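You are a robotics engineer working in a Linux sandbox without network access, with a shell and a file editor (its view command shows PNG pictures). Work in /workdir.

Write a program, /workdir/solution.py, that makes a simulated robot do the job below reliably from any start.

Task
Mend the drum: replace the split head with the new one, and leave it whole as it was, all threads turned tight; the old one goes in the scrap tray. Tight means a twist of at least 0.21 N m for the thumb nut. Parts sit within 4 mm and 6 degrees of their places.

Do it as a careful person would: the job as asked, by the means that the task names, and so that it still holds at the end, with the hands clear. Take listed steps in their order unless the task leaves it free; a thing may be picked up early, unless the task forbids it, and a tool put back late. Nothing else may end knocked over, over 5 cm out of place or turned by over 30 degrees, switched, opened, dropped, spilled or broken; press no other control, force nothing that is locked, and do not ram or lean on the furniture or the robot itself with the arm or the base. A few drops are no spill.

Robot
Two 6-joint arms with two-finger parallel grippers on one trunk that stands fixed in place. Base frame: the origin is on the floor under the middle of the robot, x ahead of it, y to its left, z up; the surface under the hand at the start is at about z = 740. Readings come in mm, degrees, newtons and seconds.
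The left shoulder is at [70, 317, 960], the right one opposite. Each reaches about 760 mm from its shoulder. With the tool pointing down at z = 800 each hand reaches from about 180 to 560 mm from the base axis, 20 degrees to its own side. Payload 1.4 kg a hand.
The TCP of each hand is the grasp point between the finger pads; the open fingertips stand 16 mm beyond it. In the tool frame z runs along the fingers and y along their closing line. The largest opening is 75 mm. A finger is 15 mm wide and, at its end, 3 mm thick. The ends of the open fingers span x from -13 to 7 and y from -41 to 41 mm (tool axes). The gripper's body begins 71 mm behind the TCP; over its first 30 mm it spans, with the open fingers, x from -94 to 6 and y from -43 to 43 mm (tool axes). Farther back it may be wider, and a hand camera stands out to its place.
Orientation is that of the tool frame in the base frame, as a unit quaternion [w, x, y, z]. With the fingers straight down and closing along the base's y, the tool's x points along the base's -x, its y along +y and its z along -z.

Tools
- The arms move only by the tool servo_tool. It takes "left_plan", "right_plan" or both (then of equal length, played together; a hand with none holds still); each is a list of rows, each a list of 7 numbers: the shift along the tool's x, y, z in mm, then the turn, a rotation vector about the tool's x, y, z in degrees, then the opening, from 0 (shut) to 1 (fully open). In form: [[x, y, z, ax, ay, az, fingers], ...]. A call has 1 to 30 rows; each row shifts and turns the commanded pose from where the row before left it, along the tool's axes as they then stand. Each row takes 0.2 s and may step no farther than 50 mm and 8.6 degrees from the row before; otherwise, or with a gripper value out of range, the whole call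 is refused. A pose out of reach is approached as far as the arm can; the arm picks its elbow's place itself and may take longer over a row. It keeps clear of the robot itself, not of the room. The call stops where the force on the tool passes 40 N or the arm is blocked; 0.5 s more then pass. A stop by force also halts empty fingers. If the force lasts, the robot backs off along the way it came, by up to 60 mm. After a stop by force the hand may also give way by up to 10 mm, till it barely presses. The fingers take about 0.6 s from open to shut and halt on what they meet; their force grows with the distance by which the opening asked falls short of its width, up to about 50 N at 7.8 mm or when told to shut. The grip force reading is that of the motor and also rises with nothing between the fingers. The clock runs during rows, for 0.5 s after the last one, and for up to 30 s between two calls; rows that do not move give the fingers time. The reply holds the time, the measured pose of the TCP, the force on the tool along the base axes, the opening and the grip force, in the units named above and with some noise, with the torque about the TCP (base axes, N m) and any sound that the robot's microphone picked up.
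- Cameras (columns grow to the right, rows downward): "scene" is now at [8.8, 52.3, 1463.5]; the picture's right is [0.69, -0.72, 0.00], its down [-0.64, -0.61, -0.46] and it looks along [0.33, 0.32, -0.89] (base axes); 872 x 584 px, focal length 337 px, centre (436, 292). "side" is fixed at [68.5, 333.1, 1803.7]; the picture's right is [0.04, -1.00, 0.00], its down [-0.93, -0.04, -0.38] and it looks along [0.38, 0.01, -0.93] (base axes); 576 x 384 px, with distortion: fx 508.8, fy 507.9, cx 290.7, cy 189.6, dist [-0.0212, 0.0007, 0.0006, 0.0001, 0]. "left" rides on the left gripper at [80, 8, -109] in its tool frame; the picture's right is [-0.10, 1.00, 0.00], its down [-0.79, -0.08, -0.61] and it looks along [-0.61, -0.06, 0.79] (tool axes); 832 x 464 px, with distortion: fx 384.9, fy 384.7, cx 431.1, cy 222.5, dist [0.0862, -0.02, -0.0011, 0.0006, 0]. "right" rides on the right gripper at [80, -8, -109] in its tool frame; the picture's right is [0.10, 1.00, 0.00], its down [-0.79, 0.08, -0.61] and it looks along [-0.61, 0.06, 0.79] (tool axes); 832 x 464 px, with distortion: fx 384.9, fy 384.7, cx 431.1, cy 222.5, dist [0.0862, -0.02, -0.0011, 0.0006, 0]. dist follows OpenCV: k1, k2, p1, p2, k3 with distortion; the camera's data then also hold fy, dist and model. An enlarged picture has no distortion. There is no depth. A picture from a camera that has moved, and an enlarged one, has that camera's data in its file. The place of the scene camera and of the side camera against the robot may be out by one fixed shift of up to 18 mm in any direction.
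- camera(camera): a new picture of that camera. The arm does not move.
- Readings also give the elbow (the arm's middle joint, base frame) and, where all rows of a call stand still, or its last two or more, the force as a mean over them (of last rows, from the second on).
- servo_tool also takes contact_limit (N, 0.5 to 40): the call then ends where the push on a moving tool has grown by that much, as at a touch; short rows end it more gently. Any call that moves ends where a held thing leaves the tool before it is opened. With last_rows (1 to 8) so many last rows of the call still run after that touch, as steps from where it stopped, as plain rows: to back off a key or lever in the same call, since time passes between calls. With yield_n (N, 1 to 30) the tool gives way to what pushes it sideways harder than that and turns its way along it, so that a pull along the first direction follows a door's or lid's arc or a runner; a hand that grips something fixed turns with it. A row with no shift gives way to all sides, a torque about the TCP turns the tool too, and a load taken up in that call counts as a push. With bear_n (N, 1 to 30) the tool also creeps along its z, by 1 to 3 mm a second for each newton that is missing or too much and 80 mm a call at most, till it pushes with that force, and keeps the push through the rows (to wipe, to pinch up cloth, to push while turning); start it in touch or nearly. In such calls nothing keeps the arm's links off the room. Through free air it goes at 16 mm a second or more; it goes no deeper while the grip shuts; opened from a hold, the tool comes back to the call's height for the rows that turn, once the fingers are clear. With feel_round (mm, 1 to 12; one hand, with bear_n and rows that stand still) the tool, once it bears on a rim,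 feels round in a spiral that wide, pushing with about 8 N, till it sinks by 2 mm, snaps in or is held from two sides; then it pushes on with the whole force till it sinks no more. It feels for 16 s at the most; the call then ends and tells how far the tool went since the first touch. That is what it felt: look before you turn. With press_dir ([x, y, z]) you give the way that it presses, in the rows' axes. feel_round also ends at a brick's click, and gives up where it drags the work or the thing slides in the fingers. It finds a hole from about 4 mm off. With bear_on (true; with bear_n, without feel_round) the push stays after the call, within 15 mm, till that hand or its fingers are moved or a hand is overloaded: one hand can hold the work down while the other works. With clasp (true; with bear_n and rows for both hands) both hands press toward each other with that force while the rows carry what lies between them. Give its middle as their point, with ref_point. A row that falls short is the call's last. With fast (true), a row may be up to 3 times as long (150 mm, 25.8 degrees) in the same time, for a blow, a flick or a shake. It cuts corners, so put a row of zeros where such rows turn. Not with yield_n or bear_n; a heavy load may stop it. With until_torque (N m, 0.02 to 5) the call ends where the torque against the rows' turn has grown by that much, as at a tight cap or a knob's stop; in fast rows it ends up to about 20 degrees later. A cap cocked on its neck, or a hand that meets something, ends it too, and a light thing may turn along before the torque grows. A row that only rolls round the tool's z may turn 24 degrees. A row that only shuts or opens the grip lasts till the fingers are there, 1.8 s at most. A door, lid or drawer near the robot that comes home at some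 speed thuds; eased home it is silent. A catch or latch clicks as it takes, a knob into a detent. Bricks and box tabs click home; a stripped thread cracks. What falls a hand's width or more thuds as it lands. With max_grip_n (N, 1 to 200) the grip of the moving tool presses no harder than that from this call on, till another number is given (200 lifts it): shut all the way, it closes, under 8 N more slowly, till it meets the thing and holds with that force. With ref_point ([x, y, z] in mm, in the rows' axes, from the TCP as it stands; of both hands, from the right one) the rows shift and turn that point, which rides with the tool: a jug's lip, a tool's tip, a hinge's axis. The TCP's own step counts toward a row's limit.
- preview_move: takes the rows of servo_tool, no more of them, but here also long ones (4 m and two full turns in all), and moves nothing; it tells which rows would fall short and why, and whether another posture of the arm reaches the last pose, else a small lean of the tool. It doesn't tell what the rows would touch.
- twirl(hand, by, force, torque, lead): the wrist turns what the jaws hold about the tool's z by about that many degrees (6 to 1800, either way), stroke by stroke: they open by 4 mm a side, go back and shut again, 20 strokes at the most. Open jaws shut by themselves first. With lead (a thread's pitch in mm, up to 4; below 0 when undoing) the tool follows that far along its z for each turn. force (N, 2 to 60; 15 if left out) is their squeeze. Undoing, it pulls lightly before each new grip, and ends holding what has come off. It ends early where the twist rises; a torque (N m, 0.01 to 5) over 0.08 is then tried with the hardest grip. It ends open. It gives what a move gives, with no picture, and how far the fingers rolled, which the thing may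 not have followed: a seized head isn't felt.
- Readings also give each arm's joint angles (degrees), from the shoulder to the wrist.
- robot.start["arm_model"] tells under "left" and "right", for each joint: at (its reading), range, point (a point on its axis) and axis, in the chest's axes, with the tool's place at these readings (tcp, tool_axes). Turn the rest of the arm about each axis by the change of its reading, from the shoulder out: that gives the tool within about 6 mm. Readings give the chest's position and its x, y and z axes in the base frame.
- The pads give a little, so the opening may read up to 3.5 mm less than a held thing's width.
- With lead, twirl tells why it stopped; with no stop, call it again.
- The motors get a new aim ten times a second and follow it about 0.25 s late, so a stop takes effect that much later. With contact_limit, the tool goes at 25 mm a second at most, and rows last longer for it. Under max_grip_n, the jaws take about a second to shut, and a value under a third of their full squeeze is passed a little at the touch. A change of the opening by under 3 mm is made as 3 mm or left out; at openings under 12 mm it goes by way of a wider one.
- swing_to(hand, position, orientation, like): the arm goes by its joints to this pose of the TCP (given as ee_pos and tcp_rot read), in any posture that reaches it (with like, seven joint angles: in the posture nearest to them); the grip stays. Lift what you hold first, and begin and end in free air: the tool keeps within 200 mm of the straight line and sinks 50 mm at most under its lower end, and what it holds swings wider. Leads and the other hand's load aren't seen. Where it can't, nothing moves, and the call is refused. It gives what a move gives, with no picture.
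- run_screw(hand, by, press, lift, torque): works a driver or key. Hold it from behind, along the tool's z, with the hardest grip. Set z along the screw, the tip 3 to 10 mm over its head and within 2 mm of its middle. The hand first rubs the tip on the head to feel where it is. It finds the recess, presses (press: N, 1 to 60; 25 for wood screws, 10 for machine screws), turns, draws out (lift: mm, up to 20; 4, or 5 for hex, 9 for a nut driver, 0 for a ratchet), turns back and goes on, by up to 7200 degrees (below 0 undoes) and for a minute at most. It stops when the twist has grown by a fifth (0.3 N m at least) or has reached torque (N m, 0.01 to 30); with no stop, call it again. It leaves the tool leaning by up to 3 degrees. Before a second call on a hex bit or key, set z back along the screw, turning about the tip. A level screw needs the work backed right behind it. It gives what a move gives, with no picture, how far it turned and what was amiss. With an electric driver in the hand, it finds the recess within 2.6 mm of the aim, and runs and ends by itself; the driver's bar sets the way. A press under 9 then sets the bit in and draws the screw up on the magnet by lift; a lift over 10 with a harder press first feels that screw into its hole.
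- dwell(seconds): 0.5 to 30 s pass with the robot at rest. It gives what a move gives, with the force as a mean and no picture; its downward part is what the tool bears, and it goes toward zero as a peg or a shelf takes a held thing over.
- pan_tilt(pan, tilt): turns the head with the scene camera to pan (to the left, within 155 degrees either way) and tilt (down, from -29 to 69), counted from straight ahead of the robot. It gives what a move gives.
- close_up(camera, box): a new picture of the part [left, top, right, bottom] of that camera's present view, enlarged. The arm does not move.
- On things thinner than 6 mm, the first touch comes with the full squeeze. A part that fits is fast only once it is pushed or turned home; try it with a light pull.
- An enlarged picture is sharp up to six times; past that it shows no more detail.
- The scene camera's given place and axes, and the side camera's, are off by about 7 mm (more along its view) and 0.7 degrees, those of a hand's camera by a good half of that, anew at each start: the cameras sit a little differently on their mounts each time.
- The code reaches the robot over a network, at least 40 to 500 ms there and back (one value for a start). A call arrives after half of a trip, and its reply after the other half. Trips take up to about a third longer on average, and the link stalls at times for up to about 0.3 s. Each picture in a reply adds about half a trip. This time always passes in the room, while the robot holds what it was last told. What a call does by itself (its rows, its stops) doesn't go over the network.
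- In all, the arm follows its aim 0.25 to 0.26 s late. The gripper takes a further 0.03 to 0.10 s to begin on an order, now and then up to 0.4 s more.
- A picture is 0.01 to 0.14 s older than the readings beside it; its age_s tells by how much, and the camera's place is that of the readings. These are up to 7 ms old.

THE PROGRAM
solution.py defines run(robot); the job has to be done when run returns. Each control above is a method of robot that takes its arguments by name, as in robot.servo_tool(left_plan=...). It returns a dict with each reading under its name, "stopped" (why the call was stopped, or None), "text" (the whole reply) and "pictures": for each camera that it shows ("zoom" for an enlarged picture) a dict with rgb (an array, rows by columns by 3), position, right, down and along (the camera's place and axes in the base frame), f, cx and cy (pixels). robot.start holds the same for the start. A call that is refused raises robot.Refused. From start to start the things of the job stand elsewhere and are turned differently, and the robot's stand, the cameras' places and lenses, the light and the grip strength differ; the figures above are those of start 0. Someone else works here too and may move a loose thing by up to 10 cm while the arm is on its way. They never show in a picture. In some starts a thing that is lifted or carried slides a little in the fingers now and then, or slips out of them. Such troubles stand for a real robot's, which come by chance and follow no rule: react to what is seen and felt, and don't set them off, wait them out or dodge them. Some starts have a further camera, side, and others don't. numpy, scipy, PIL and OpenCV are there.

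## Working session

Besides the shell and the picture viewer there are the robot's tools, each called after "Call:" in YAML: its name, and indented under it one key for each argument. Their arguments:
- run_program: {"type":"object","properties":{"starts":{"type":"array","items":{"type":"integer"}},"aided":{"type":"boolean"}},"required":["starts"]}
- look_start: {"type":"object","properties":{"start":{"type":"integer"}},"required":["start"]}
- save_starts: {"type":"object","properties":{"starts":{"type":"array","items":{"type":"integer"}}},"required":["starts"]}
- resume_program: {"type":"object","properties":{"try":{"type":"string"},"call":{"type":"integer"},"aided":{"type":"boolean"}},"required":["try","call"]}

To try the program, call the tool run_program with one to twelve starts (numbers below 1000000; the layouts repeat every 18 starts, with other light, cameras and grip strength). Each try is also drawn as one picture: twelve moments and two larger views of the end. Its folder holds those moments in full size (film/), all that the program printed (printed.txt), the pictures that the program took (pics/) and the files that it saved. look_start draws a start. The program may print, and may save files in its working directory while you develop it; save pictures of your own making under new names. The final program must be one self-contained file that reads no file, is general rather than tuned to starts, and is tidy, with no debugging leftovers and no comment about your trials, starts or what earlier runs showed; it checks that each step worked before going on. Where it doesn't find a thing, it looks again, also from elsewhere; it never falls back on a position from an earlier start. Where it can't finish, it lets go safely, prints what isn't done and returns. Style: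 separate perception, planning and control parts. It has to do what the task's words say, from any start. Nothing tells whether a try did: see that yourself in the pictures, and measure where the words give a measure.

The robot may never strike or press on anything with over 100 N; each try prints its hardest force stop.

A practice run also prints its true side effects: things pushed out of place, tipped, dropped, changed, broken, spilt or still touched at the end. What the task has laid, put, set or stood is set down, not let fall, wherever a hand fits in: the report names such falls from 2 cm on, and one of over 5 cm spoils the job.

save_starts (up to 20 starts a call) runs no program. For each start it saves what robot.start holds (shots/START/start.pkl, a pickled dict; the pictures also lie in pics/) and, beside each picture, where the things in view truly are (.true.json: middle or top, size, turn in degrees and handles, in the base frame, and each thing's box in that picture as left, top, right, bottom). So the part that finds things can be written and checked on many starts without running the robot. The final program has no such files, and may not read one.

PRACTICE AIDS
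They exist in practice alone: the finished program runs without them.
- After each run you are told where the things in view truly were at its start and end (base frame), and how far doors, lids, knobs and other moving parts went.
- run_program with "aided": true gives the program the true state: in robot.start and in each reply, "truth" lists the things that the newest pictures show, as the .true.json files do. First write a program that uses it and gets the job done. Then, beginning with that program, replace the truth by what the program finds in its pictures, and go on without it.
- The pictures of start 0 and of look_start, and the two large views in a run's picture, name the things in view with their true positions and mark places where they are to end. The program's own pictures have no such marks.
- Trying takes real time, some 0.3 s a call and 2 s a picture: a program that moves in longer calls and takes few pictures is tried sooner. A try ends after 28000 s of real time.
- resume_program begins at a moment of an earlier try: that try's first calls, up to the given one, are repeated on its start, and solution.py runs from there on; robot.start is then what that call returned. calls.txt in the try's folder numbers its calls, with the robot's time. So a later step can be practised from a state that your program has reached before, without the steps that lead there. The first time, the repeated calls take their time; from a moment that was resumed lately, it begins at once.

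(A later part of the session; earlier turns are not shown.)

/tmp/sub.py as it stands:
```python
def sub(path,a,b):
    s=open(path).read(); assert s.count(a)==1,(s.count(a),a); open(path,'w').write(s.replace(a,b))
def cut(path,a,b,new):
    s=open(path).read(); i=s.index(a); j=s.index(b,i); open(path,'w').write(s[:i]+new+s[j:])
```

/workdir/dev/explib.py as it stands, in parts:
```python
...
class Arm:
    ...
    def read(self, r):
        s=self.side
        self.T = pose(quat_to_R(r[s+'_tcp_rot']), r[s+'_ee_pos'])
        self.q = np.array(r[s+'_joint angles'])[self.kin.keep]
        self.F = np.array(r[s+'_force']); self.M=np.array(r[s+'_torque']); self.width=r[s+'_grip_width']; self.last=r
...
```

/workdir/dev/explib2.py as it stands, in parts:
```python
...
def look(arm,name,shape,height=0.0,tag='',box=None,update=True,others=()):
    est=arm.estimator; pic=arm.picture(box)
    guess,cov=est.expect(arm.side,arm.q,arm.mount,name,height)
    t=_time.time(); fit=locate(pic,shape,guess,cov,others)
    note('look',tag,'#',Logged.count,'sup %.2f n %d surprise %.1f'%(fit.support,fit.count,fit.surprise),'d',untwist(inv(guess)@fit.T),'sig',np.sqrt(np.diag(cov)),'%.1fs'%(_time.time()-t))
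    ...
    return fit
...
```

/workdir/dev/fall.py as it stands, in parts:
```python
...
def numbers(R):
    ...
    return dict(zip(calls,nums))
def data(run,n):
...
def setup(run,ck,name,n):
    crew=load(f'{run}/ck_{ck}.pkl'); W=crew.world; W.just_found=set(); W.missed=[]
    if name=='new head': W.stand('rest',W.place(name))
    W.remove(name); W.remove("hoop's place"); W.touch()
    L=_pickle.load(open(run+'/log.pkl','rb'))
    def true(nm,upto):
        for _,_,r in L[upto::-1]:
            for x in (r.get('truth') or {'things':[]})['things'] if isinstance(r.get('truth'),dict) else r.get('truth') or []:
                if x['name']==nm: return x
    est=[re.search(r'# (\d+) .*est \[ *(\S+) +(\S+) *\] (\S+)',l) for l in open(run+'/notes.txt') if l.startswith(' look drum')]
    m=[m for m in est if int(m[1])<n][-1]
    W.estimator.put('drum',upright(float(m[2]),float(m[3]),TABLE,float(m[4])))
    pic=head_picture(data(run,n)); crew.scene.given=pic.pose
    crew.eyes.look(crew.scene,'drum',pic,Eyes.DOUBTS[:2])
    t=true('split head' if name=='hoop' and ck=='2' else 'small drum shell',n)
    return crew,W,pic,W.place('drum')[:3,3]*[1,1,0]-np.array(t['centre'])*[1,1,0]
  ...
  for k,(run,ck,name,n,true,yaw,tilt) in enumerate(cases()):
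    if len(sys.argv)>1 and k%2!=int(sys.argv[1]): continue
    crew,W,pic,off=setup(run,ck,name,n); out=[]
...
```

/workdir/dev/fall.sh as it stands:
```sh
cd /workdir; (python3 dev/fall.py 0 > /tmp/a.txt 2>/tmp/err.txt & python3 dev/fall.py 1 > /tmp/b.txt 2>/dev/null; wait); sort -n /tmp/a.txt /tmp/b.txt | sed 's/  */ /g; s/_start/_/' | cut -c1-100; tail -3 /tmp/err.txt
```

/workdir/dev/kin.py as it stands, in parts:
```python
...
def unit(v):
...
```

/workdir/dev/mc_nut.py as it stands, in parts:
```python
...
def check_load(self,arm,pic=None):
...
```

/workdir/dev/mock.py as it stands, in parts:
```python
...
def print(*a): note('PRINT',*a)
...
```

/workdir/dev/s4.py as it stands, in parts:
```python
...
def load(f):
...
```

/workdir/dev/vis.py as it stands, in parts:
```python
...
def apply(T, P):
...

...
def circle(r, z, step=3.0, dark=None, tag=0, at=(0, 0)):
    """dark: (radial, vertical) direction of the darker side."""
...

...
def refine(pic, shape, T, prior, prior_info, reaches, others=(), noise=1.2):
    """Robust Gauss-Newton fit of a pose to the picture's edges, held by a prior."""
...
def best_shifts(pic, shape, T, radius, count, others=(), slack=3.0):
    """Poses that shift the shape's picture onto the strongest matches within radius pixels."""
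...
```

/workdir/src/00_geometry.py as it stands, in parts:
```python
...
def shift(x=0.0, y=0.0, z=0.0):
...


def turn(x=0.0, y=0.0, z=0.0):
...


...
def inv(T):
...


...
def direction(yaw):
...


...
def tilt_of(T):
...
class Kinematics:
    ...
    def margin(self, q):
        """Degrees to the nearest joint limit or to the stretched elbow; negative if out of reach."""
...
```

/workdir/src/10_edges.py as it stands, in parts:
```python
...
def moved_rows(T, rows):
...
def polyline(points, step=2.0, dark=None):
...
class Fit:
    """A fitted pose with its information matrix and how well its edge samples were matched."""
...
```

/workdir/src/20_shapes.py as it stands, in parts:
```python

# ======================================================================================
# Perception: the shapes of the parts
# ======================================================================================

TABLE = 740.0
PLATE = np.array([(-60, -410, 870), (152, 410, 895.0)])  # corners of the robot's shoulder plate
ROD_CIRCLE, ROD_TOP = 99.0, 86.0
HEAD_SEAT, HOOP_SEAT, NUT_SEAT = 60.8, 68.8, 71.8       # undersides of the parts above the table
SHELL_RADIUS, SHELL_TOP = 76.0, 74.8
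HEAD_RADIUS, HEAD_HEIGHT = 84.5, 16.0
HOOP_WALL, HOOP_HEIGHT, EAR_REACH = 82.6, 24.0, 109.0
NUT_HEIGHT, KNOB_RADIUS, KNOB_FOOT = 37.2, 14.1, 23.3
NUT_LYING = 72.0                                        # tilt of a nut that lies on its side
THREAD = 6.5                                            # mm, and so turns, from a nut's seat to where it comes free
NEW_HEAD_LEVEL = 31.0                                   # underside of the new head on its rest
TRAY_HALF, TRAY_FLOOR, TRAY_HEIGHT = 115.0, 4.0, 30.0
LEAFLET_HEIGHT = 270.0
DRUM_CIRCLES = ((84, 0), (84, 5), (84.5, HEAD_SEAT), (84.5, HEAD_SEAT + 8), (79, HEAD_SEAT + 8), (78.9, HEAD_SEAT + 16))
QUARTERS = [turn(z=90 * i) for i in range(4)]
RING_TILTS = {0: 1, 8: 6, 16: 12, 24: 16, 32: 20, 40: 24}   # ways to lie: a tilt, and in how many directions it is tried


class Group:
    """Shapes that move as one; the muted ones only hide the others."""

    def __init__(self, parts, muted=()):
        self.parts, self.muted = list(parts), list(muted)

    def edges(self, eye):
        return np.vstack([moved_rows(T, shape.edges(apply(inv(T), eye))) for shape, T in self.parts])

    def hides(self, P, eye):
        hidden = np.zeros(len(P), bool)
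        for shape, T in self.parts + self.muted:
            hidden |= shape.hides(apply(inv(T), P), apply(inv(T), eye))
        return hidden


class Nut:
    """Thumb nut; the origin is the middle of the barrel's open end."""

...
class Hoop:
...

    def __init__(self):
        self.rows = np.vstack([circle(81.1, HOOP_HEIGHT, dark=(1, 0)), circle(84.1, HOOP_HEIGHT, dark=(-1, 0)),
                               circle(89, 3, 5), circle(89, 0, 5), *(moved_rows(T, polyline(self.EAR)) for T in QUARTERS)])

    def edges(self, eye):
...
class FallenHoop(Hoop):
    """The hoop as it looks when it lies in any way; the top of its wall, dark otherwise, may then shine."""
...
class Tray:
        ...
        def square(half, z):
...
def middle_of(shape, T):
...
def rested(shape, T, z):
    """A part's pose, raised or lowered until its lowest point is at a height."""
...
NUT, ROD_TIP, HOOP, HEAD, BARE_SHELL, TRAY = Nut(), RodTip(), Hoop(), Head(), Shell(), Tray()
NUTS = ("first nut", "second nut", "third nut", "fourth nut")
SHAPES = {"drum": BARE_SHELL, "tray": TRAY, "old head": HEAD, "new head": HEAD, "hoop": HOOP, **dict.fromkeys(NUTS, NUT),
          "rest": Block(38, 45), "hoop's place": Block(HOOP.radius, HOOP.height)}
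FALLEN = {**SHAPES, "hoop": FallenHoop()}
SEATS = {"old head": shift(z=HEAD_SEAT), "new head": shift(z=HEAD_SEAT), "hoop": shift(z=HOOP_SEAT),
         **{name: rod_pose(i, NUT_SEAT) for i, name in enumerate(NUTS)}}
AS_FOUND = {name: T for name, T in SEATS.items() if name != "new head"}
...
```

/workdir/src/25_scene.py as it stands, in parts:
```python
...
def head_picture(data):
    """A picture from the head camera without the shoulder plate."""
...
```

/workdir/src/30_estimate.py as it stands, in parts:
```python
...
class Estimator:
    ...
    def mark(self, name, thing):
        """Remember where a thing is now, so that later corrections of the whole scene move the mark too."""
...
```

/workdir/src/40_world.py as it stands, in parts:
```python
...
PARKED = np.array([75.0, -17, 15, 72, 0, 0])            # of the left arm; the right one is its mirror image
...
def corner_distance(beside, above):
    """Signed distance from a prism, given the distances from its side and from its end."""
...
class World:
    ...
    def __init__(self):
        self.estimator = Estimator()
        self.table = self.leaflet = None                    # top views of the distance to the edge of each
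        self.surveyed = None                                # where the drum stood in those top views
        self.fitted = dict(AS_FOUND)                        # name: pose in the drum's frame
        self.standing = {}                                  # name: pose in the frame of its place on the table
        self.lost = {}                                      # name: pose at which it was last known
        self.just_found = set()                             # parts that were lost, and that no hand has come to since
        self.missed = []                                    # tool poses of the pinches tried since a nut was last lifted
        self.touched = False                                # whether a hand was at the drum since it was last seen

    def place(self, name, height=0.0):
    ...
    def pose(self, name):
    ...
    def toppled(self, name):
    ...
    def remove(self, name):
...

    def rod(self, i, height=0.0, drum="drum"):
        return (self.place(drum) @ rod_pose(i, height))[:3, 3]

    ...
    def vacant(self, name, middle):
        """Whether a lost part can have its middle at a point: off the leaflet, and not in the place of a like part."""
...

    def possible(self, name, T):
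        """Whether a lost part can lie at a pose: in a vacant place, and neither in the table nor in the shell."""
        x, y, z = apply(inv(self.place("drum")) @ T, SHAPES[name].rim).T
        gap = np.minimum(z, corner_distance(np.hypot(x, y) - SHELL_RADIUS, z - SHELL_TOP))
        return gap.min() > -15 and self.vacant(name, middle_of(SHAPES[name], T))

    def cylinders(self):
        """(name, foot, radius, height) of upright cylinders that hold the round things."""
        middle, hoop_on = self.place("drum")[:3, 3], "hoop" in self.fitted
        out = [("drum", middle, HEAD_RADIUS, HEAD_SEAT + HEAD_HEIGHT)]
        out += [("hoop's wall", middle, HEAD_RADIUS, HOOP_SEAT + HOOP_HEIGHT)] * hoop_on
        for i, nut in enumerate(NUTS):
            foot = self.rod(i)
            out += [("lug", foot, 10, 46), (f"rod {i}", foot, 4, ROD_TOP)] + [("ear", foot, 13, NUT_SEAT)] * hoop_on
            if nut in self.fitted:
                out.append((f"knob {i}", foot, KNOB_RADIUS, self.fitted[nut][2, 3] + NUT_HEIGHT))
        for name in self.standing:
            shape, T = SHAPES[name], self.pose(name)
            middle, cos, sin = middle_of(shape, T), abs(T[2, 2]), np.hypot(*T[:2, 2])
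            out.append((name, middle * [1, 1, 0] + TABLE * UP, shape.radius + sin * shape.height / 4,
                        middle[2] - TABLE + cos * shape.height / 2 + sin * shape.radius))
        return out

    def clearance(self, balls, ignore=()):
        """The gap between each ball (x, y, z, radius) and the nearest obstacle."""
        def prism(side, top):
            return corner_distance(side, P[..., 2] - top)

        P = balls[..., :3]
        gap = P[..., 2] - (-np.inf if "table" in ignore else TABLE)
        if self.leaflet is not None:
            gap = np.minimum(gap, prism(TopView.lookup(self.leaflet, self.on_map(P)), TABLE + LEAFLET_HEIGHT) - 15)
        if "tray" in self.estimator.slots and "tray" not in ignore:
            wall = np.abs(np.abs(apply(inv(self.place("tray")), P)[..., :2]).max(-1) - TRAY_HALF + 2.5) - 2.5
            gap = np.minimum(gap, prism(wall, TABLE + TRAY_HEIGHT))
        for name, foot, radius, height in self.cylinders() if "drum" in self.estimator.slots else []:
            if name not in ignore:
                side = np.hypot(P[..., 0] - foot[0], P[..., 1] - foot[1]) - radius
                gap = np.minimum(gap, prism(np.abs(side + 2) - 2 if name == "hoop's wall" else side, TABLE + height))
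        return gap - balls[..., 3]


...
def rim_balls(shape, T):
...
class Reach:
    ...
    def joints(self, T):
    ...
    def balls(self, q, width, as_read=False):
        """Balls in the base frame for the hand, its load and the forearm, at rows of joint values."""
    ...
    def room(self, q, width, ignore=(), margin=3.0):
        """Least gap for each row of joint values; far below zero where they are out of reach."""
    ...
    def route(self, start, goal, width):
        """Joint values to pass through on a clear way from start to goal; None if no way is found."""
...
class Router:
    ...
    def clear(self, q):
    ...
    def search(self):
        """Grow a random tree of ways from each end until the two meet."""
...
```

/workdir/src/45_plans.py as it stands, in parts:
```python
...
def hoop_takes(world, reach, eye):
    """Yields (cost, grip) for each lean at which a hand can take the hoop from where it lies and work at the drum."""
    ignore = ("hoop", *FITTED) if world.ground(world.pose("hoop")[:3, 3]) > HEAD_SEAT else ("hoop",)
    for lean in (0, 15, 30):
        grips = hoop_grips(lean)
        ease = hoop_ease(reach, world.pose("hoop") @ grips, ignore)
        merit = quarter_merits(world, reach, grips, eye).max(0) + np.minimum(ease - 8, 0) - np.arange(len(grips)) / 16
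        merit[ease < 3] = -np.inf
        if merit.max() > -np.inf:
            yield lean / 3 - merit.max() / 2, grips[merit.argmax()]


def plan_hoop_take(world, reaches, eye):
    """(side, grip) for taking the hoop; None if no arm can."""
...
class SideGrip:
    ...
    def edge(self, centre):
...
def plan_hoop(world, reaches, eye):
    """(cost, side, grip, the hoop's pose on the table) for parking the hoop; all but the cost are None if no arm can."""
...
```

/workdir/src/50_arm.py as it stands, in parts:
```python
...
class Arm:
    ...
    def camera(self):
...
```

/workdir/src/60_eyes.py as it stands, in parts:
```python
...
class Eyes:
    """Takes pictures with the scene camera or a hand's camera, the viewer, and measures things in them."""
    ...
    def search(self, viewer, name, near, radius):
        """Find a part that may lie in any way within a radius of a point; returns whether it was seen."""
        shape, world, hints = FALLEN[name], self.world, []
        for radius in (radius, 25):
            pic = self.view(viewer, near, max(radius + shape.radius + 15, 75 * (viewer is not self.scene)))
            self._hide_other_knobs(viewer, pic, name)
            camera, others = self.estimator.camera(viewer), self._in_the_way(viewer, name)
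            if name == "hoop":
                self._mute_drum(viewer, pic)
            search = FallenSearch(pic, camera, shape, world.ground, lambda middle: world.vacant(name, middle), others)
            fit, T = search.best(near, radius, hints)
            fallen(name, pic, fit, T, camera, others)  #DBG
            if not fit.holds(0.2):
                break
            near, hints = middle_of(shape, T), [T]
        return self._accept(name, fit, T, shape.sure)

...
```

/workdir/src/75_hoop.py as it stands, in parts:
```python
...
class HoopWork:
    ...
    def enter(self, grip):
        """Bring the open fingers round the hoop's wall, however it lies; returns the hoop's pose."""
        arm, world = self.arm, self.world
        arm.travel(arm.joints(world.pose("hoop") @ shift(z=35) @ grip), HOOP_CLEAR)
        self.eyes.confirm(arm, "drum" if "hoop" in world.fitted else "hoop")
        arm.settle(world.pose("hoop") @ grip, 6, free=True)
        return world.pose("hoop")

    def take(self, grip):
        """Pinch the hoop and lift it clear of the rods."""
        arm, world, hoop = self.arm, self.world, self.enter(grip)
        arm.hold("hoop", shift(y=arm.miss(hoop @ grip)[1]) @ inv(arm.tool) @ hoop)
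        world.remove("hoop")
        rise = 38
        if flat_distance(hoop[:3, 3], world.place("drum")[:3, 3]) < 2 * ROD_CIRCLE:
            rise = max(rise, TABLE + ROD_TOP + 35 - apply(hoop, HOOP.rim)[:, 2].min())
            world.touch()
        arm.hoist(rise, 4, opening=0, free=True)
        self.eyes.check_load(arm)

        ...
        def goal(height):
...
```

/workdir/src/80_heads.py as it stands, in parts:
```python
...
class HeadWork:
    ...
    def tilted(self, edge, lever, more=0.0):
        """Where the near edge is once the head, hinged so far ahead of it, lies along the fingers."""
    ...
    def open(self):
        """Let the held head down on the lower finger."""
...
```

View /workdir/view/a.png

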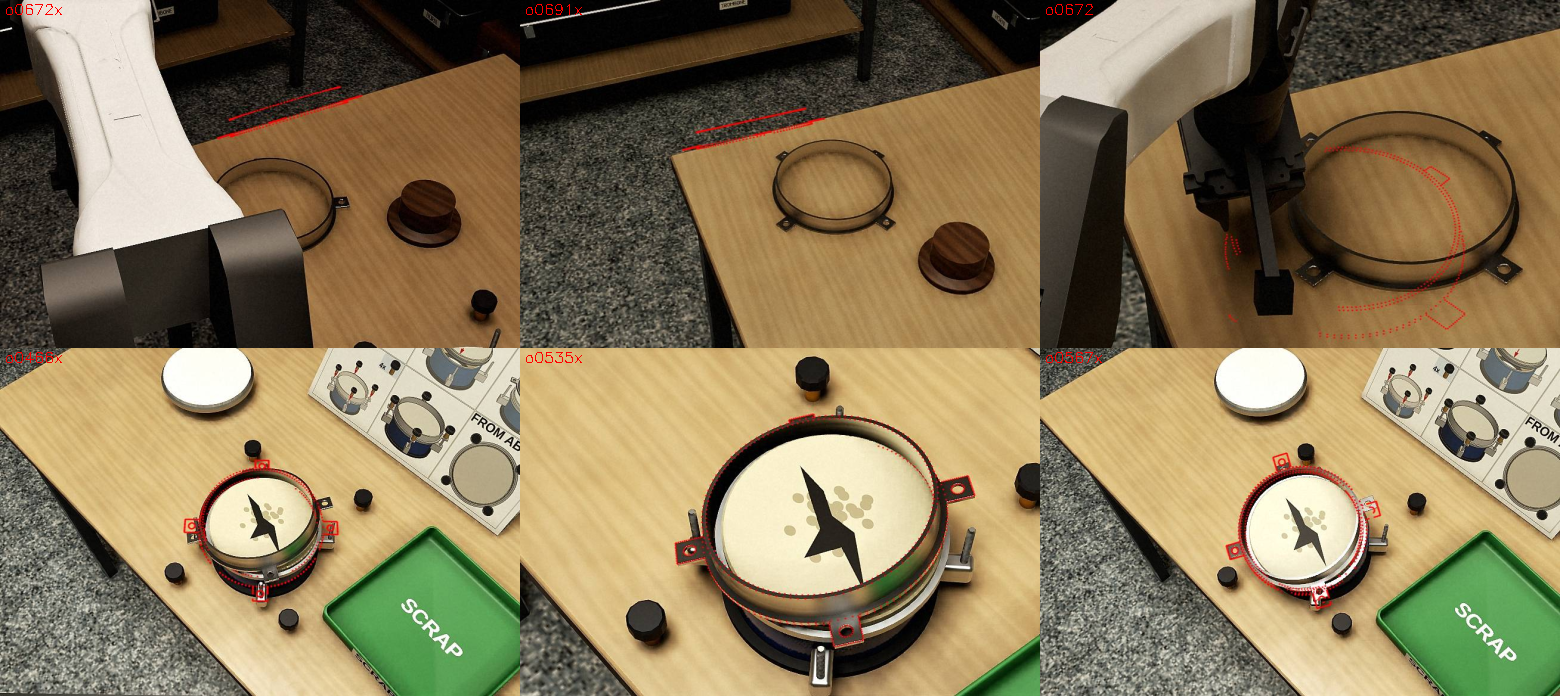

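```bash
cd /workdir && grep -n "cylinders()\|\.vacant\|\.possible" src/*.py dev/*.py | cut -c1-140; python3 - <<'E'
exec(open('/tmp/sub.py').read())
W='src/40_world.py'
cut(W,'''        for name in self.standing:
            shape, T = SHAPES[name], self.pose(name)
            middle, cos''','    def clearance','''        return out + [(name, self.place(name)[:3, 3], SHAPES[name].radius, T[2, 3] + SHAPES[name].height)
                      for name, T in self.standing.items() if not self.toppled(name)]

''')
sub(W,'of upright cylinders that hold the round things','of cylinders that hold the round things which are upright')
sub(W,'''        return gap - balls[..., 3]
''','''        for name in filter(self.toppled, self.standing):
            if name not in ignore:
                shape, (x, y, z) = SHAPES[name], np.moveaxis(apply(inv(self.pose(name)), P), -1, 0)
                gap = np.minimum(gap, corner_distance(np.hypot(x, y) - shape.radius, np.maximum(z - shape.height, -z)))
        return gap - balls[..., 3]
''')
cut(W,'    def possible(self, name, T):','    def cylinders','''    def possible(self, name, T, slack=12.0):
        """Whether a lost part can lie within some mm of a pose: in a vacant place, neither in the table nor in the shell,
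        and leaning on something unless it lies low."""
        rim = rim_balls(SHAPES[name], T)
        x, y, z = apply(inv(self.place("drum")), rim[:, :3]).T
        sunk = -np.minimum(z, corner_distance(np.hypot(x, y) - SHELL_RADIUS, z - SHELL_TOP)).min()
        afloat = min(z.max() - NUT_HEIGHT * (name in NUTS), self.clearance(rim[z > z.max() / 3], ["table"]).min(initial=np.inf))
        return max(sunk, afloat - 8) < slack and self.vacant(name, middle_of(SHAPES[name], T))

''')
sub('src/20_shapes.py','''    def __init__(self):
        ear = np.vstack([polyline(self.EAR, 1.5), moved_rows(shift(ROD_CIRCLE), circle(4.5, 3, 1.5))])
        self.rows = np.vstack([circle(81.1, HOOP_HEIGHT, 4), circle(81.1, 0, 4), circle(84.1, HOOP_HEIGHT, 5),
                               circle(89, 3, 5), circle(89, 0, 5), *(moved_rows(T, ear) for T in QUARTERS)])''','''    def __init__(self, ears=QUARTERS):
        ear = np.vstack([polyline(self.EAR, 1.5), moved_rows(shift(ROD_CIRCLE), circle(4.5, 3, 1.5))])
        self.rows = np.vstack([circle(81.1, HOOP_HEIGHT, 4), circle(81.1, 0, 4), circle(84.1, HOOP_HEIGHT, 5),
                               circle(89, 3, 5), circle(89, 0, 5), *(moved_rows(T, ear) for T in ears)])''')
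sub('src/20_shapes.py','''FALLEN = {**SHAPES, "hoop": FallenHoop()}
''','''FALLEN = {**SHAPES, "hoop": FallenHoop()}
ROUND = {**SHAPES, "hoop": FallenHoop(ears=())}         # what looks the same at any spin of a part
''')
sub('src/60_eyes.py','FallenSearch(pic, camera, shape, world.ground, lambda middle: world.vacant(name, middle), others)','FallenSearch(pic, camera, name, world, others)')
sub('src/60_eyes.py','''            search = FallenSearch(pic, camera, name, world, others)
            fit, T = search.best(near, radius, hints)''','''            fit, T = FallenSearch(pic, camera, name, world, others).best(near, radius, hints)''')
open('src/27_fallen.py','w').write('''

# ======================================================================================
# Perception: parts that have fallen or been moved
# ======================================================================================

class FallenSearch:
    """Searches one picture for a part that may lie in any way that the world allows, on any of a few levels."""

    LEVELS = (2.0, NEW_HEAD_LEVEL, 52.0, SHELL_TOP)

    def __init__(self, pic, camera, name, world, others):
        self.pic, self.camera, self.name, self.world, self.others = pic, camera, name, world, others
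        self.shape, self.eye = FALLEN[name], camera[:3, 3]
        self.attitudes = [rested(self.shape, turn(z=360 * k / count) @ turn(y=tilt) @ shift(z=-self.shape.height / 2), 0)
                          for tilt, count in self.shape.tilts.items() for k in range(count)]

    def credible(self, T, slack):
        """A ring that is seen edge-on would match any straight edge."""
        edge_on = self.name not in NUTS and abs(unit(self.eye - T[:3, 3]) @ T[:3, 2]) < 0.25
        return not edge_on and self.world.possible(self.name, T, slack)

    def guesses(self, near, radius):
        """Yields a pose for each attitude where its edges match best within a radius of a point, the best first."""
        eye, back, out = self.eye, inv(self.camera), []
        scale = self.pic.f[0] / np.linalg.norm(near - eye)
        cell = int(np.clip(max(2.5 * scale, radius * scale / 40), 2, 8))
        ground = max(self.world.ground(near + radius * s * direction(a)) for a in range(0, 360, 30) for s in (0, 0.5, 1))
        for attitude, level in itertools.product(self.attitudes, [level for level in self.LEVELS if level < ground + 8]):
            height = TABLE + level + middle_of(self.shape, attitude)[2]
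            at = eye + (near - eye) * (height - eye[2]) / (near[2] - eye[2])
            T = shift(at[0], at[1], TABLE + level) @ attitude
            for score, count, S in best_shifts(self.pic, ROUND[self.name], back @ T, radius * scale, cell, ()):
                ray = middle_of(self.shape, self.camera @ S) - eye
                if ray[2] < 0:
                    out.append((score - 0.2 * count, shift(*(eye + ray * (height - eye[2]) / ray[2] - at)) @ T))
        return (T for _, T in sorted(out, key=lambda guess: -guess[0]) if self.credible(T, 22))

    def refined(self, shape, T, reaches):
        """(fit, pose); the part may turn about its middle, and rise by a small share of its size."""
        middle = shift(*middle_of(shape, T))
        prior, tipping = inv(self.camera) @ middle, 2 if abs(T[2, 2]) > 0.999 else 8
        sigma = [10, 10, 3 + shape.radius / 8, tipping, tipping, 10]
        fit = refine(self.pic, Group([(shape, inv(middle) @ T)]), prior, prior, np.diag(1 / np.square(sigma)),
                     reaches, self.others)
        return fit, self.camera @ fit.T @ inv(middle) @ T

    def ranked(self, shape, starts, reaches, slack=12.0):
        """The credible (fit, pose) pairs that some starts lead to, the best first, and last the first start unfitted."""
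        pairs = [self.refined(shape, T, reaches) for T in starts]
        pairs.sort(key=lambda pair: -pair[0].evidence)
        return [pair for pair in pairs if self.credible(pair[1], slack)] + [(Fit(T), T) for T in starts[:1]]

    def polished(self, T):
        """The best (fit, pose) at any spin, and among the poses that look much alike: nearer, farther or a little tilted."""
        fit, T = self.ranked(self.shape, [T @ turn(z=spin) for spin in self.shape.spins], (8, 5, 3, 3), 22)[0]
        for _ in range(2):
            middle = shift(*middle_of(self.shape, T))
            step = self.shape.radius / 6 * unit(middle[:3, 3] - self.eye)
            starts = [shift(*(k * step)) @ T for k in (0, -1, 1, -2, 2)]
            starts += [middle @ turn(*(9 * direction(way))) @ inv(middle) @ T for way in range(0, 360, 60)]
            fit, T = self.ranked(self.shape, starts, (6, 4, 3, 3))[0]
        return fit, T

    def best(self, near, radius, hints=()):
        """The best (fit, pose) within a radius of a point; hints are poses that are worth trying."""
        def first_unlike(poses, count, mark, apart):
            out = []
            for T in poses:
                out += [T] * all(np.linalg.norm(mark(T) - mark(other)) > apart for other in out)
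                if len(out) == count:
                    break
            return out

        def middle(T):
            return middle_of(self.shape, T)

        places = first_unlike(self.guesses(near, radius), 3, middle, 30)
        starts = [T for place in places for T in itertools.islice(self.guesses(middle(place), 25), 14)]
        rough = [T for _, T in self.ranked(ROUND[self.name], starts, (10, 7, 5, 3, 3), 22)]
        rough = first_unlike([*hints, *rough], 4, lambda T: np.r_[middle(T), 80 * T[:3, 2]], 12)
        return max(map(self.polished, rough), key=lambda pair: pair[0].evidence, default=(Fit(np.eye(4)), np.eye(4)))
''')
E
sed -i 's/near=W.place(.drum.,90).*/near=W.place("drum",90)[:3,3] if ck=="2" else W.place("rest",46)[:3,3] if name=="new head" else true+[35,-25,0]/' dev/fall.py
export OMP_NUM_THREADS=1 OPENBLAS_NUM_THREADS=1; (bash dev/fall.sh > /tmp/fall.out 2>&1; awk '{$2="";$3=""; print}' /tmp/fall.out| grep '\*\*\|NO\|rror'; wc -l /tmp/fall.out)
```

```text
src/27_fallen.py:15:        self.ground, self.vacant, self.others = ground, vacant, others
src/27_fallen.py:33:                if ray[2] < 0 and (level < 5 or abs(self.ground(middle) - level) < 8) and self.vacant(middle):
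src/40_world.py:117:        return gap.min() > -15 and self.vacant(name, middle_of(SHAPES[name], T))
src/40_world.py:148:        for name, foot, radius, height in self.cylinders() if "drum" in self.estimator.slots else []:
src/60_eyes.py:86:        good = fit.holds(least) and fit.count > (50 if name in NUTS else 140) and self.world.possible(name, T)
src/60_eyes.py:127:            search = FallenSearch(pic, camera, shape, world.ground, lambda middle: world.vacant(name, middle), others)
19   new ok sup 0.52 n 337 err [ 17 -1 -16] tilt 3/0 6s ***
37   new ok sup 0.46 n 333 err [ 17 6 -16] tilt 3/0 5s ***
41   new ok sup 0.61 n 353 err [-6 1 5] tilt 17/17 5s ***
44   new ok sup 0.47 n 331 err [ 18 16 -18] tilt 3/0 5s ***
57   new ok sup 0.50 n 335 err [ 14 0 -14] tilt 2/0 6s ***
60   new NO sup 0.00 n 0 err [ 1 -1 1] tilt 0/0 3s
71   new ok sup 0.47 n 333 err [ 38 5 -34] tilt 1/0 6s ***
75   new ok sup 0.50 n 340 err [ 17 5 -18] tilt 3/0 5s ***
83   new ok sup 0.59 n 335 err [-7 1 6] tilt 16/17 5s ***
AttributeError:   has no attribute 'close_up'
79 /tmp/fall.out
```

```bash
cd /workdir && python3 - <<'E'
exec(open('/tmp/sub.py').read())
W='src/40_world.py'
cut(W,'        rim = rim_balls(SHAPES[name], T)\n','    def cylinders','''        middle = middle_of(SHAPES[name], T)
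        balls = np.vstack([rim_balls(SHAPES[name], T), [*middle, 0]])
        x, y, z = apply(inv(self.place("drum")), balls[:, :3]).T
        sunk = -np.minimum(z, corner_distance(np.hypot(x, y) - SHELL_RADIUS, z - SHELL_TOP)).min()
        afloat = self.clearance(balls[z > z.max() / 3], ["table"]).min(initial=z.max() - NUT_HEIGHT * (name in NUTS))
        return max(sunk, afloat - 8) < slack and self.vacant(name, middle)

''')
sub('dev/fall.py',"    crew.eyes.look(crew.scene,'drum',pic,Eyes.DOUBTS[:2])","    crew.eyes.view=lambda *a: pic; crew.eyes.look(crew.scene,'drum',pic,Eyes.DOUBTS[:2])")
sub('dev/fall.py',"    if len(sys.argv)>1 and k%2!=int(sys.argv[1]): continue","    if len(sys.argv)>1 and k%2!=int(sys.argv[1]) or not eval(os.environ.get('ONLY','1')): continue")
E
export OMP_NUM_THREADS=1 OPENBLAS_NUM_THREADS=1; awk '{print $1}' /tmp/fall.out | tr '\n' ' ' | cut -c150-; export ONLY="name!='hoop' or k>62 and k%2==0 or k==13"; bash dev/fall.sh > /tmp/fall2.out 2>&1; awk '{$2="";$3=""; print}' /tmp/fall2.out| grep '\*\*\|NO\|rror\|^13 '; wc -l /tmp/fall2.out
```

```text
53 54 55 56 57 58 59 60 61 62 63 64 65 66 67 69 71 73 75 77 79 81 83 File File AttributeError: 
13   hoop ok sup 0.49 n 437 err [1 2 0] tilt 31/31 10s
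41   new ok sup 0.61 n 353 err [-6 1 5] tilt 17/17 5s ***
68   hoop ok sup 0.47 n 677 err [-26 -10 -9] tilt 24/13 14s ***
83   new ok sup 0.59 n 335 err [-7 1 6] tilt 16/17 5s ***
29 /tmp/fall2.out
```

```bash
cd /workdir && python3 - <<'E'
exec(open('/tmp/sub.py').read())
W='src/40_world.py'
cut(W,'    def possible(self, name, T','    def cylinders','''    def possible(self, name, T, slack=12.0):
        """Whether a lost part can lie within some mm of a pose: in a vacant place, neither in the table nor in the shell,
        and not in the air. A nut lies on the ground; a ring may lean on something."""
        middle = middle_of(SHAPES[name], T)
        balls = np.vstack([rim_balls(SHAPES[name], T), [*middle, 0]])
        x, y, z = apply(inv(self.place("drum")), balls[:, :3]).T
        sunk = -np.minimum(z, corner_distance(np.hypot(x, y) - SHELL_RADIUS, z - SHELL_TOP)).min()
        if name in NUTS:
            afloat = z.min() - self.ground(middle)
        else:
            afloat = self.clearance(balls[z > z.max() / 3], ["table"]).min(initial=z.max()) - 8
        return max(sunk, afloat) < slack and self.vacant(name, middle)

''')
E
cat > dev/fall_nut.py <<'E'
import sys
exec(open('/workdir/dev/fall.py').read().split("if __name__")[0])
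def ncases():
    for run in sorted(glob.glob('/workdir/runs/03[4-5]_*')):
        ck=None; last=None
        for l in open(run+'/notes.txt'):
            if l.startswith('CHECKPOINT'): ck=l.split()[1]
            m=re.match(r' fallen (\w+ nut) # (\d+) sup (\S+).*true \[(.*)\] (\S+) (\S+)',l)
            if not m or int(m[2]) not in numbers(run): continue
            true=np.array(eval(m[4])); d=data(run,int(m[2]))
            if d['position'][2]<1300 or last is not None and np.linalg.norm(true-last)<8 or not 745<true[2]<770: continue
            last=true; yield run,ck,m[1],int(m[2]),true,int(m[5]),int(m[6])
for k,(run,ck,name,n,true,yaw,tilt) in enumerate(ncases()):
    if k%4!=int(sys.argv[1]): continue
    crew=load(f'{run}/ck_{ck}.pkl'); W=crew.world; W.remove("hoop's place")
    for x in NUTS: W.remove(x)
    out=[]
    def fallen(name,pic,fit,T,camera,others): out.append((fit,T))
    def view(viewer,centre=None,radius=0):
        p=head_picture(data(run,n)); crew.scene.given=p.pose; return p
    crew.eyes.view=view; t=time.time()
    ok=crew.eyes.search(crew.scene,name,true+[10,10,0],40); fit,T=out[-1]
    e=middle_of(NUT,T)-true
    print(k,'ok' if ok else 'NO','%.2f'%fit.support,e.round().astype(int),'%.0f/%d'%(tilt_of(T),tilt),end=' | ',flush=True)
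E
export OMP_NUM_THREADS=1 OPENBLAS_NUM_THREADS=1; (python3 dev/fall_nut.py 0 > /tmp/a.txt 2>&1 & python3 dev/fall_nut.py 2 > /tmp/b.txt 2>&1; wait); cat /tmp/a.txt /tmp/b.txt | sed 's/  */ /g' | cut -c1-3000
```

```text
0 ok 0.84 [ 8 -2 6] 180/180 | 4 NO 0.44 [54 22 9] 126/180 | 8 ok 0.71 [ 0 -3 0] 67/72 | 12 ok 0.74 [ 0 -4 2] 71/72 | 16 ok 0.78 [-3 1 3] 0/0 | 20 ok 0.78 [-2 1 2] 0/0 | 24 ok 0.77 [-3 1 4] 0/0 | 28 ok 0.76 [-4 2 1] 71/73 | 32 ok 0.78 [-6 -2 -5] 1/0 | 36 ok 0.78 [ 0 -19 -4] 179/180 | 40 ok 0.83 [-8 2 -4] 72/72 | 2 ok 0.74 [-3 2 3] 173/180 | 6 ok 0.72 [ 0 -2 1] 67/72 | 10 ok 0.80 [ 0 -5 3] 180/180 | 14 ok 0.83 [-5 -1 8] 179/180 | 18 ok 0.77 [-3 1 3] 1/0 | 22 ok 0.78 [-2 1 1] 1/0 | 26 ok 0.78 [-3 1 3] 0/0 | 30 ok 0.82 [ 4 -1 -12] 73/73 | 34 NO 0.43 [-29 -11 20] 132/90 | 38 ok 0.75 [-8 2 -7] 89/90 | 
```

```bash
cd /workdir && sed -n 1,160p src/45_plans.py; sed -n 232,360p src/70_nuts.py
```

```text
# ======================================================================================
# Planning: grips, strokes and parking places
# ======================================================================================

PINCH = np.array([-1.0, 0.0, 10.0])     # where the pads take a small thing, in the tool's frame
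TIPS = np.array([0.5, 0.0, 16.0])       # the middle between the fingertips
KNOB_GRIP, BARREL_GRIP = 32.7, 8.0      # heights of the pinch over a nut's foot
NUT_CLEAR, NUT_WIDE = 42.0, 55.0        # openings at which the fingers pass round a knob on its rod, and on the table
ASIDE = (0, -25, 25, -50, 50, -80, 80)  # turns of a hand away from its arm's own line, the handiest first


def nut_grip(foot, azimuth, lean):
    return shift(*(foot + KNOB_GRIP * UP)) @ tool_turn(azimuth, lean) @ shift(*-PINCH)


def held_lean(load_pose):
    """The lean of the hand at which a nut that it holds is upright."""
    return np.degrees(np.arctan2(-load_pose[0, 2], -load_pose[2, 2]))


def setting(shape, load_pose, tool, place):
    """The tool pose, turned like a given one, that has a held thing resting on a place."""
    T = tool @ load_pose
    return shift(*(place - np.r_[middle_of(shape, T)[:2], apply(T, shape.rim)[:, 2].min()])) @ tool


def carrying(load_pose, place, azimuth):
    """The tool pose that has a held nut standing at a place."""
    R = tool_turn(azimuth, held_lean(load_pose))
    return setting(NUT, load_pose, turn(*np.degrees(np.cross((R @ load_pose)[:3, 2], UP))) @ R, place)


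class Pinch:
    """How a loose nut is taken: by which arm, at what azimuth, lean and roll of the hand, and how far from its foot.
    A square pinch closes across the axis of a nut that lies on its side."""

    def __init__(self, side, azimuth, lean, height=KNOB_GRIP, square=True, roll=0):
        self.side, self.azimuth, self.lean, self.height, self.square, self.roll = side, azimuth, lean, height, square, roll

    def pose(self, nut):
        azimuth = self.azimuth + wrap(heading(nut[:, 2]) - self.azimuth, 180) * (self.square and abs(nut[2, 2]) < 0.95)
        return shift(*apply(nut, self.height * UP)) @ tool_turn(azimuth, self.lean, self.roll) @ shift(*-PINCH)

    def held(self, T):
        """A nut's pose in the tool's frame once the fingers have closed; a square pinch centres and straightens it."""
        if not self.square:
            return T
        return shift(*(apply(T, self.height * UP) * [1, 0, 1])) @ inv(tool_turn(0, held_lean(T))) @ shift(z=-self.height)


class Strokes:
    """How a nut is turned: by which arm, at what lean of the hand, and between which azimuths."""

    def __init__(self, side, lean, lo, hi):
        self.side, self.lean, self.lo, self.hi = side, lean, lo, hi
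        self.middle, self.span = (lo + hi) / 2, hi - lo


def plan_strokes(world, reaches, i):
    """The longest stroke on the nut of one rod, with a hand as upright as can be and with reach to spare for a drum
    that creeps away; None if there is none."""
    options = []
    for reach, lean in itertools.product(reaches, (0, 8, 16, 24, 30, 36, -10)):
        azimuths = heading(world.rod(i) - reach.kin.base) + np.arange(-105, 106, 5.0)
        poses = np.array([[nut_grip(world.rod(i, NUT_SEAT + rise), a, lean) for a in azimuths] for rise in (0, 24)])
        clear = (reach.room(reach.joints(poses), NUT_CLEAR, [f"rod {i}", f"knob {i}"], margin=5) > 1.5).all(0)
        for spare in (0, 12, 24):
            clear &= (reach.kin.margin(reach.joints(shift(*(spare * direction(azimuths.mean()))) @ poses)) > 5).all(0)
            ends = np.flatnonzero(np.diff(np.r_[0, clear, 0])).reshape(-1, 2)
            options += [(5 * (b - a) - 1.5 * abs(lean) + 2.5 * spare, Strokes(reach.side, lean, azimuths[a], azimuths[b - 1]))
                        for a, b in ends if b - a > 8]
    return max(options, key=lambda option: option[0])[1] if options else None


def pinch_ease(world, reach, name, pinches):
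    """How freely a hand comes down on a loose nut; less so where the drum hides the nut from its camera, and where
    it has failed before. The table may be passed more closely than the things on it."""
    poses = np.array([pinch.pose(world.pose(name)) for pinch in pinches])
    way = np.array([shift(z=rise) @ poses for rise in (30, 20, 10, 0)])
    ease = np.minimum(reach.ease(way, NUT_WIDE, [name]), reach.room(reach.joints(way), NUT_WIDE, [name, "table"]) - 4).min(0)
    drum, to_drum = drum_shape(world.fitted), inv(world.place("drum"))
    nut = apply(to_drum @ world.pose(name), NUT.rim)
    for k in np.flatnonzero(ease > 4):
        hidden = drum.hides(nut, apply(to_drum @ way[0, k], HAND_CAMERA)).mean()
        ease[k] = min(ease[k], max(15 - 20 * hidden, 4))
    for T in world.missed:
        alike = np.abs((poses - T) * [1, 1, 1, 0.02]).max((1, 2)) < 0.2
        ease[alike] = np.minimum(ease[alike], 5) - 3
    return ease


def plan_slip(world, reach, i, load_pose, least=1.5):
    """The azimuth at which a hand best lowers a held nut over its rod; None if it cannot, with the least ease given."""
    if not -14 < held_lean(load_pose) < 38:
        return None
    aside = np.arange(-100, 101, 10.0)
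    azimuths = heading(world.rod(i) - reach.kin.base) + aside
    poses = [[carrying(load_pose, world.rod(i, height), a) for a in azimuths] for height in (NUT_SEAT, ROD_TOP + 30)]
    ease = reach.holding().ease(poses, NUT_CLEAR, [f"rod {i}"]).min(0)
    merit = np.where(ease > least, np.minimum(ease, 10) - np.abs(aside) / 25, -np.inf)
    return azimuths[merit.argmax()] if ease.max() > least else None


def plan_fetch(world, reaches, i):
    """A pinch on a standing nut with which it can be lowered over its rod; None if there is none.
    The arm that will turn the nut is preferred, and a lean at which its camera sees the barrel."""
    turner = getattr(plan_strokes(world, reaches, i), "side", None)
    for reach in sorted(reaches, key=lambda reach: reach.side != turner):
        line = heading(world.place(NUTS[i])[:3, 3] - reach.kin.base)
        for lean in (16, 8, 24, 32, 0, -10):
            pinches = [Pinch(reach.side, line + aside, lean) for aside in ASIDE]
            ease = pinch_ease(world, reach, NUTS[i], pinches)
            if ease.max() > 3 and plan_slip(world, reach, i, inv(nut_grip(np.zeros(3), 0, lean)), 4) is not None:
                return pinches[np.argmax(ease > min(ease.max() - 1, 10))]
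    return None


def plan_righting(world, reaches, name):
    """(cost, pinch) of the pinch on a nut, however it lies, that leaves it nearest to upright in the hand."""
    nut, options = world.pose(name), [(180.0, None)]
    for reach in reaches:
        line = heading(nut[:3, 3] - reach.kin.base)
        azimuths = line + np.array(ASIDE) if abs(nut[2, 2]) >= 0.95 else heading(nut[:, 2]) + np.array([0, 180])
        height = BARREL_GRIP if tilt_of(nut) > 120 else KNOB_GRIP - 2
        pinches = [Pinch(reach.side, azimuth, lean, height) for azimuth in azimuths for lean in range(-36, 46, 3)]
        for pinch, ease in zip(pinches, pinch_ease(world, reach, name, pinches)):
            lean = held_lean(inv(pinch.pose(nut)) @ nut)
            if ease > 1.5 and abs(lean) < 140:
                options.append((abs(lean - 3) - min(ease, 6), pinch))
    return min(options, key=lambda option: option[0])


def plan_any_pinch(world, reaches, name):
    """The freest pinch on a nut at whatever angle to its axis, with the least roll that will do; None if there is none."""
    height = BARREL_GRIP if tilt_of(world.pose(name)) > 120 else KNOB_FOOT - 3 if world.toppled(name) else KNOB_GRIP
    options = []
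    for roll in (0, 30, 60, 90):
        for reach, way in itertools.product(reaches, {roll, -roll}):
            pinches = [Pinch(reach.side, azimuth, lean, height, False, way)
                       for azimuth in range(0, 360, 15) for lean in range(-9, 76, 6)]
            options += zip(pinch_ease(world, reach, name, pinches), pinches)
        ease, pinch = max(options, key=lambda option: option[0])
        if ease > 2 - roll / 20:
            break
    return pinch if ease > -6 else None


def plan_nut_order(world, reaches, side, rods, crosswise=False):
    """An order of the rods that changes arms least often, beginning with the arm on the given side."""
    sides = {i: getattr(plan_strokes(world, reaches, i), "side", None) for i in rods}

    def cost(order):
        used = [side, *(sides[i] for i in order)]
        crossing = len(order) < 4 or abs(order[0] - order[1]) == 2
        return sum(a != b for a, b in zip(used[:-1], used[1:])) + 9 * (crosswise and not crossing)
    return min(itertools.permutations(rods), key=cost)


class NutCarry:
    """Carries the thumb nut of one rod to the table and back."""

    CLOSING = (33, 28.5, KNOB_FIRM, 19.5, 15, 8)    # the fingers shut by steps, so that the nut cannot shoot out

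    def __init__(self, crew, i, keep_out=()):
        self.crew, self.world, self.eyes = crew, crew.world, crew.eyes
        self.i, self.name, self.keep_out = i, NUTS[i], keep_out

    def pick_up(self, pinch):
        arm, world = self.crew.take_arm(needed(pinch, f"the {self.name} is out of reach").side), self.world
        note('PICK', self.name, pinch.side, round(pinch.azimuth), pinch.lean, pinch.height, pinch.square, pinch.roll, 'tilt %.0f' % tilt_of(world.pose(self.name)))  #DBG
        world.missed.append(pinch.pose(world.pose(self.name)))
        arm.travel(arm.joints(shift(z=30) @ world.missed[-1]), NUT_WIDE)
        tilt = tilt_of(world.pose(self.name))
        self.eyes.confirm(arm, self.name)
        nut = world.pose(self.name)
        if abs(tilt_of(nut) - tilt) > 20:
            raise Mishap(f"the {self.name} lies otherwise than it seemed")
        arm.settle(pinch.pose(nut), 8, free=True)
        arm.hold(self.name, pinch.held(inv(arm.tool) @ nut))
        world.remove(self.name)
        for opening in self.CLOSING:
            arm.grip(opening)
            if arm.width > opening + 3:
                break
        arm.glide(shift(z=35) @ arm.tool, step=10, free=True)
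        self.eyes.check_load(arm)
        world.missed.clear()

    def set_down(self):
        """Stand the held nut on the table, at another place if the hand is held back over the first.
        One that the hand cannot stand upright is laid down for a second pinch."""
        arm, world = self.crew.arm, self.world
        for place, azimuth in itertools.islice(nut_spots(world, arm.reach, arm.load_pose, world.rod(self.i), self.keep_out), 3):
            note('  spot', place, round(azimuth), 'lean %.0f' % held_lean(arm.load_pose))  #DBG
            arm.travel(arm.joints(carrying(arm.load_pose, place + 20 * UP, azimuth)))
            self.eyes.check_load(arm)
            if arm.lower(carrying(arm.load_pose, place, azimuth), early=7):
                return self.let_go()
            arm.back_off()
        return self.lay_down()

    def lay_down(self):
        arm = self.crew.arm
        T = needed(plan_laying(self.world, self.crew.reaches, arm.reach, self.name, arm.load_pose, arm.tool),
                   f"there is no place for the {self.name}")
        note('  lay', T[:2, 3], round(heading(T[:, 1]) - 90), 'lean %.0f tilt %.0f' % (held_lean(arm.load_pose), tilt_of(T @ arm.load_pose)))  #DBG
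        arm.travel(arm.joints(shift(z=20) @ T))
        self.eyes.check_load(arm)
        arm.lower(T)
        self.let_go()

    def let_go(self):
        arm = self.crew.arm
        arm.relax()
        self.world.lay(self.name, nut_at_rest(arm.tool @ arm.load_pose))
        arm.unload()
        arm.grip(max(33, arm.width + 4))
        arm.glide(shift(z=30) @ arm.tool, step=10, opening=NUT_WIDE)
        self.eyes.confirm(arm, self.name)

    def righting(self):
        """A pinch toward standing the nut up. If there is none, the nut is first carried to a freer place."""
        world, reaches = self.world, self.crew.reaches
        if plan_righting(world, reaches, self.name)[1] is None:
            self.pick_up(plan_any_pinch(world, reaches, self.name))
            self.lay_down()
        return plan_righting(world, reaches, self.name)[1]

    def stand(self):
        """Leave the nut standing on the table; one that has fallen takes more than one move."""
        for _ in range(5):
            if self.world.stands_on(self.name, 0):
                return
            if not self.crew.load:
                self.pick_up(self.righting())
            self.set_down()
        raise Mishap(f"the {self.name} does not stand")

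    def fetch(self):
        """Bring the nut to its rod; it is set down and taken anew until it sits well enough in the fingers."""
        crew, world = self.crew, self.world
        for _ in range(5):
            if not crew.load:
                pinch = None if world.toppled(self.name) else plan_fetch(world, crew.reaches, self.i)
                self.pick_up(pinch or self.righting())
            azimuth = plan_slip(world, crew.arm.reach, self.i, crew.arm.load_pose)
            if azimuth is not None:
                return self.slip_on(azimuth)
            self.set_down()
        raise Mishap(f"the {self.name} cannot be brought to its rod")

    def slip_on(self, azimuth):
        """Lower the held nut over its rod and leave it there."""
        arm, world, lead = self.crew.arm, self.world, np.zeros(3)
        arm.travel(arm.joints(carrying(arm.load_pose, world.rod(self.i, ROD_TOP + 28), azimuth)))
        self.eyes.confirm(arm, "drum")
        for attempt in range(8):
            arm.glide(carrying(arm.load_pose, world.rod(self.i, ROD_TOP + 26) + lead, azimuth), step=6)
            self.eyes.look(arm, "drum")
            tip = self.eyes.rod_tip(arm, self.i)

            def miss():
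                return apply(arm.tool, arm.load_pose[:3, 3]) - tip
            for _ in range(3):
                T = carrying(arm.load_pose, tip + lead, azimuth)
                arm.glide(shift(z=-5) @ T, step=4)
                landing = miss()
                if landing[2] > -2.5:
                    arm.wind(shift(z=-5) @ T, 0, 1.5 + 0.2 * attempt, 2)
                arm.glide(shift(z=-12) @ T, step=4)
                world.touch()
                note('INSERT', attempt, lead, 'landing', landing, 'miss', miss(), 'F', arm.force)  #DBG
                if miss()[2] < -4.5:
                    break
                lead = lead - landing * [0.7, 0.7, 0]
                arm.glide(shift(z=12) @ T, step=6)
            self.eyes.check_load(arm)
            if -11.5 < miss()[2] < -4.5 and np.hypot(*miss()[:2]) < 5:
                arm.relax()
                arm.unload()
                world.fitted[self.name] = rod_pose(self.i, NUT_SEAT + THREAD)
                arm.glide(shift(z=25) @ arm.tool, step=8, opening=NUT_CLEAR)
                return
        raise Mishap(f"the {self.name} does not go over its rod")
```

```bash
cd /workdir && python3 - <<'E'
exec(open('/tmp/sub.py').read())
W='src/40_world.py'; P='src/45_plans.py'
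sub(W,'since a nut was last lifted','since a part was last lifted')
sub(W,'''    def rod(self, i, height''','''    def misses(self, poses):
        """For each tool pose, how often a pinch like it has failed."""
        return sum(np.abs((poses - T) * [1, 1, 1, 0.02]).max((1, 2)) < 0.2 for T in self.missed)

    def rod(self, i, height''')
cut(P,'    for T in world.missed:','def plan_slip','''    misses = world.misses(poses)
    return np.where(misses, np.minimum(ease, 5) - 3 * misses, ease)


''')
sub(P,'''        merit[ease < 3] = -np.inf
''','''        merit = np.where(ease < 3, -np.inf, merit - 12 * world.misses(world.pose("hoop") @ grips))
''')
sub('src/75_hoop.py','''        arm, world, hoop = self.arm, self.world, self.enter(grip)
''','''        arm, world = self.arm, self.world
        world.missed.append(world.pose("hoop") @ grip)
        hoop = self.enter(grip)
''')
sub('src/75_hoop.py','''        self.eyes.check_load(arm)

    def let_go''','''        self.eyes.check_load(arm)
        world.missed.clear()

    def let_go''')
E
cat > /tmp/t5.py <<'E'
exec(open('/workdir/dev/fall.py').read().split("if __name__")[0])
run='/workdir/runs/037_start150'; name='hoop'; n=473
crew,W,pic,off=setup(run,'2',name,n)
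def fallen(*a): pass
def view(viewer,centre=None,radius=0):
    p=head_picture(data(run,n)); crew.scene.given=p.pose; return p
crew.eyes.view=view
print(crew.eyes.search(crew.scene,name,W.place('drum',90)[:3,3],130))
for _ in range(3):
    cost,side,grip,spot=plan_hoop(W,crew.reaches,crew.eye)
    if spot is None: side,grip=plan_hoop_take(W,crew.reaches,crew.eye)
    arm=crew.arms[side]; goal=arm.joints(W.pose('hoop')@shift(z=35)@grip)
    print(cost,side,grip[:3,3],arm.kin.margin(goal),arm.reach.room(goal[None],24,margin=-20),arm.reach.route(PARKED*[1 if side=='left' else -1,1,1,1,1,1],goal,24) is not None)
    W.missed.append(W.pose('hoop')@grip)
E
python3 /tmp/t5.py
```

```text
True
63.732290043869725 right [ 34.7 -75.3  27.1] -14.502888000357217 [17.5] True
69.73229004386972 right [ 34.7 -75.3  27.1] -14.502888000357217 [17.5] True
14.67518585196631 right [-75.3  34.7  27.1] 9.212043403202898 [21.2] True
```

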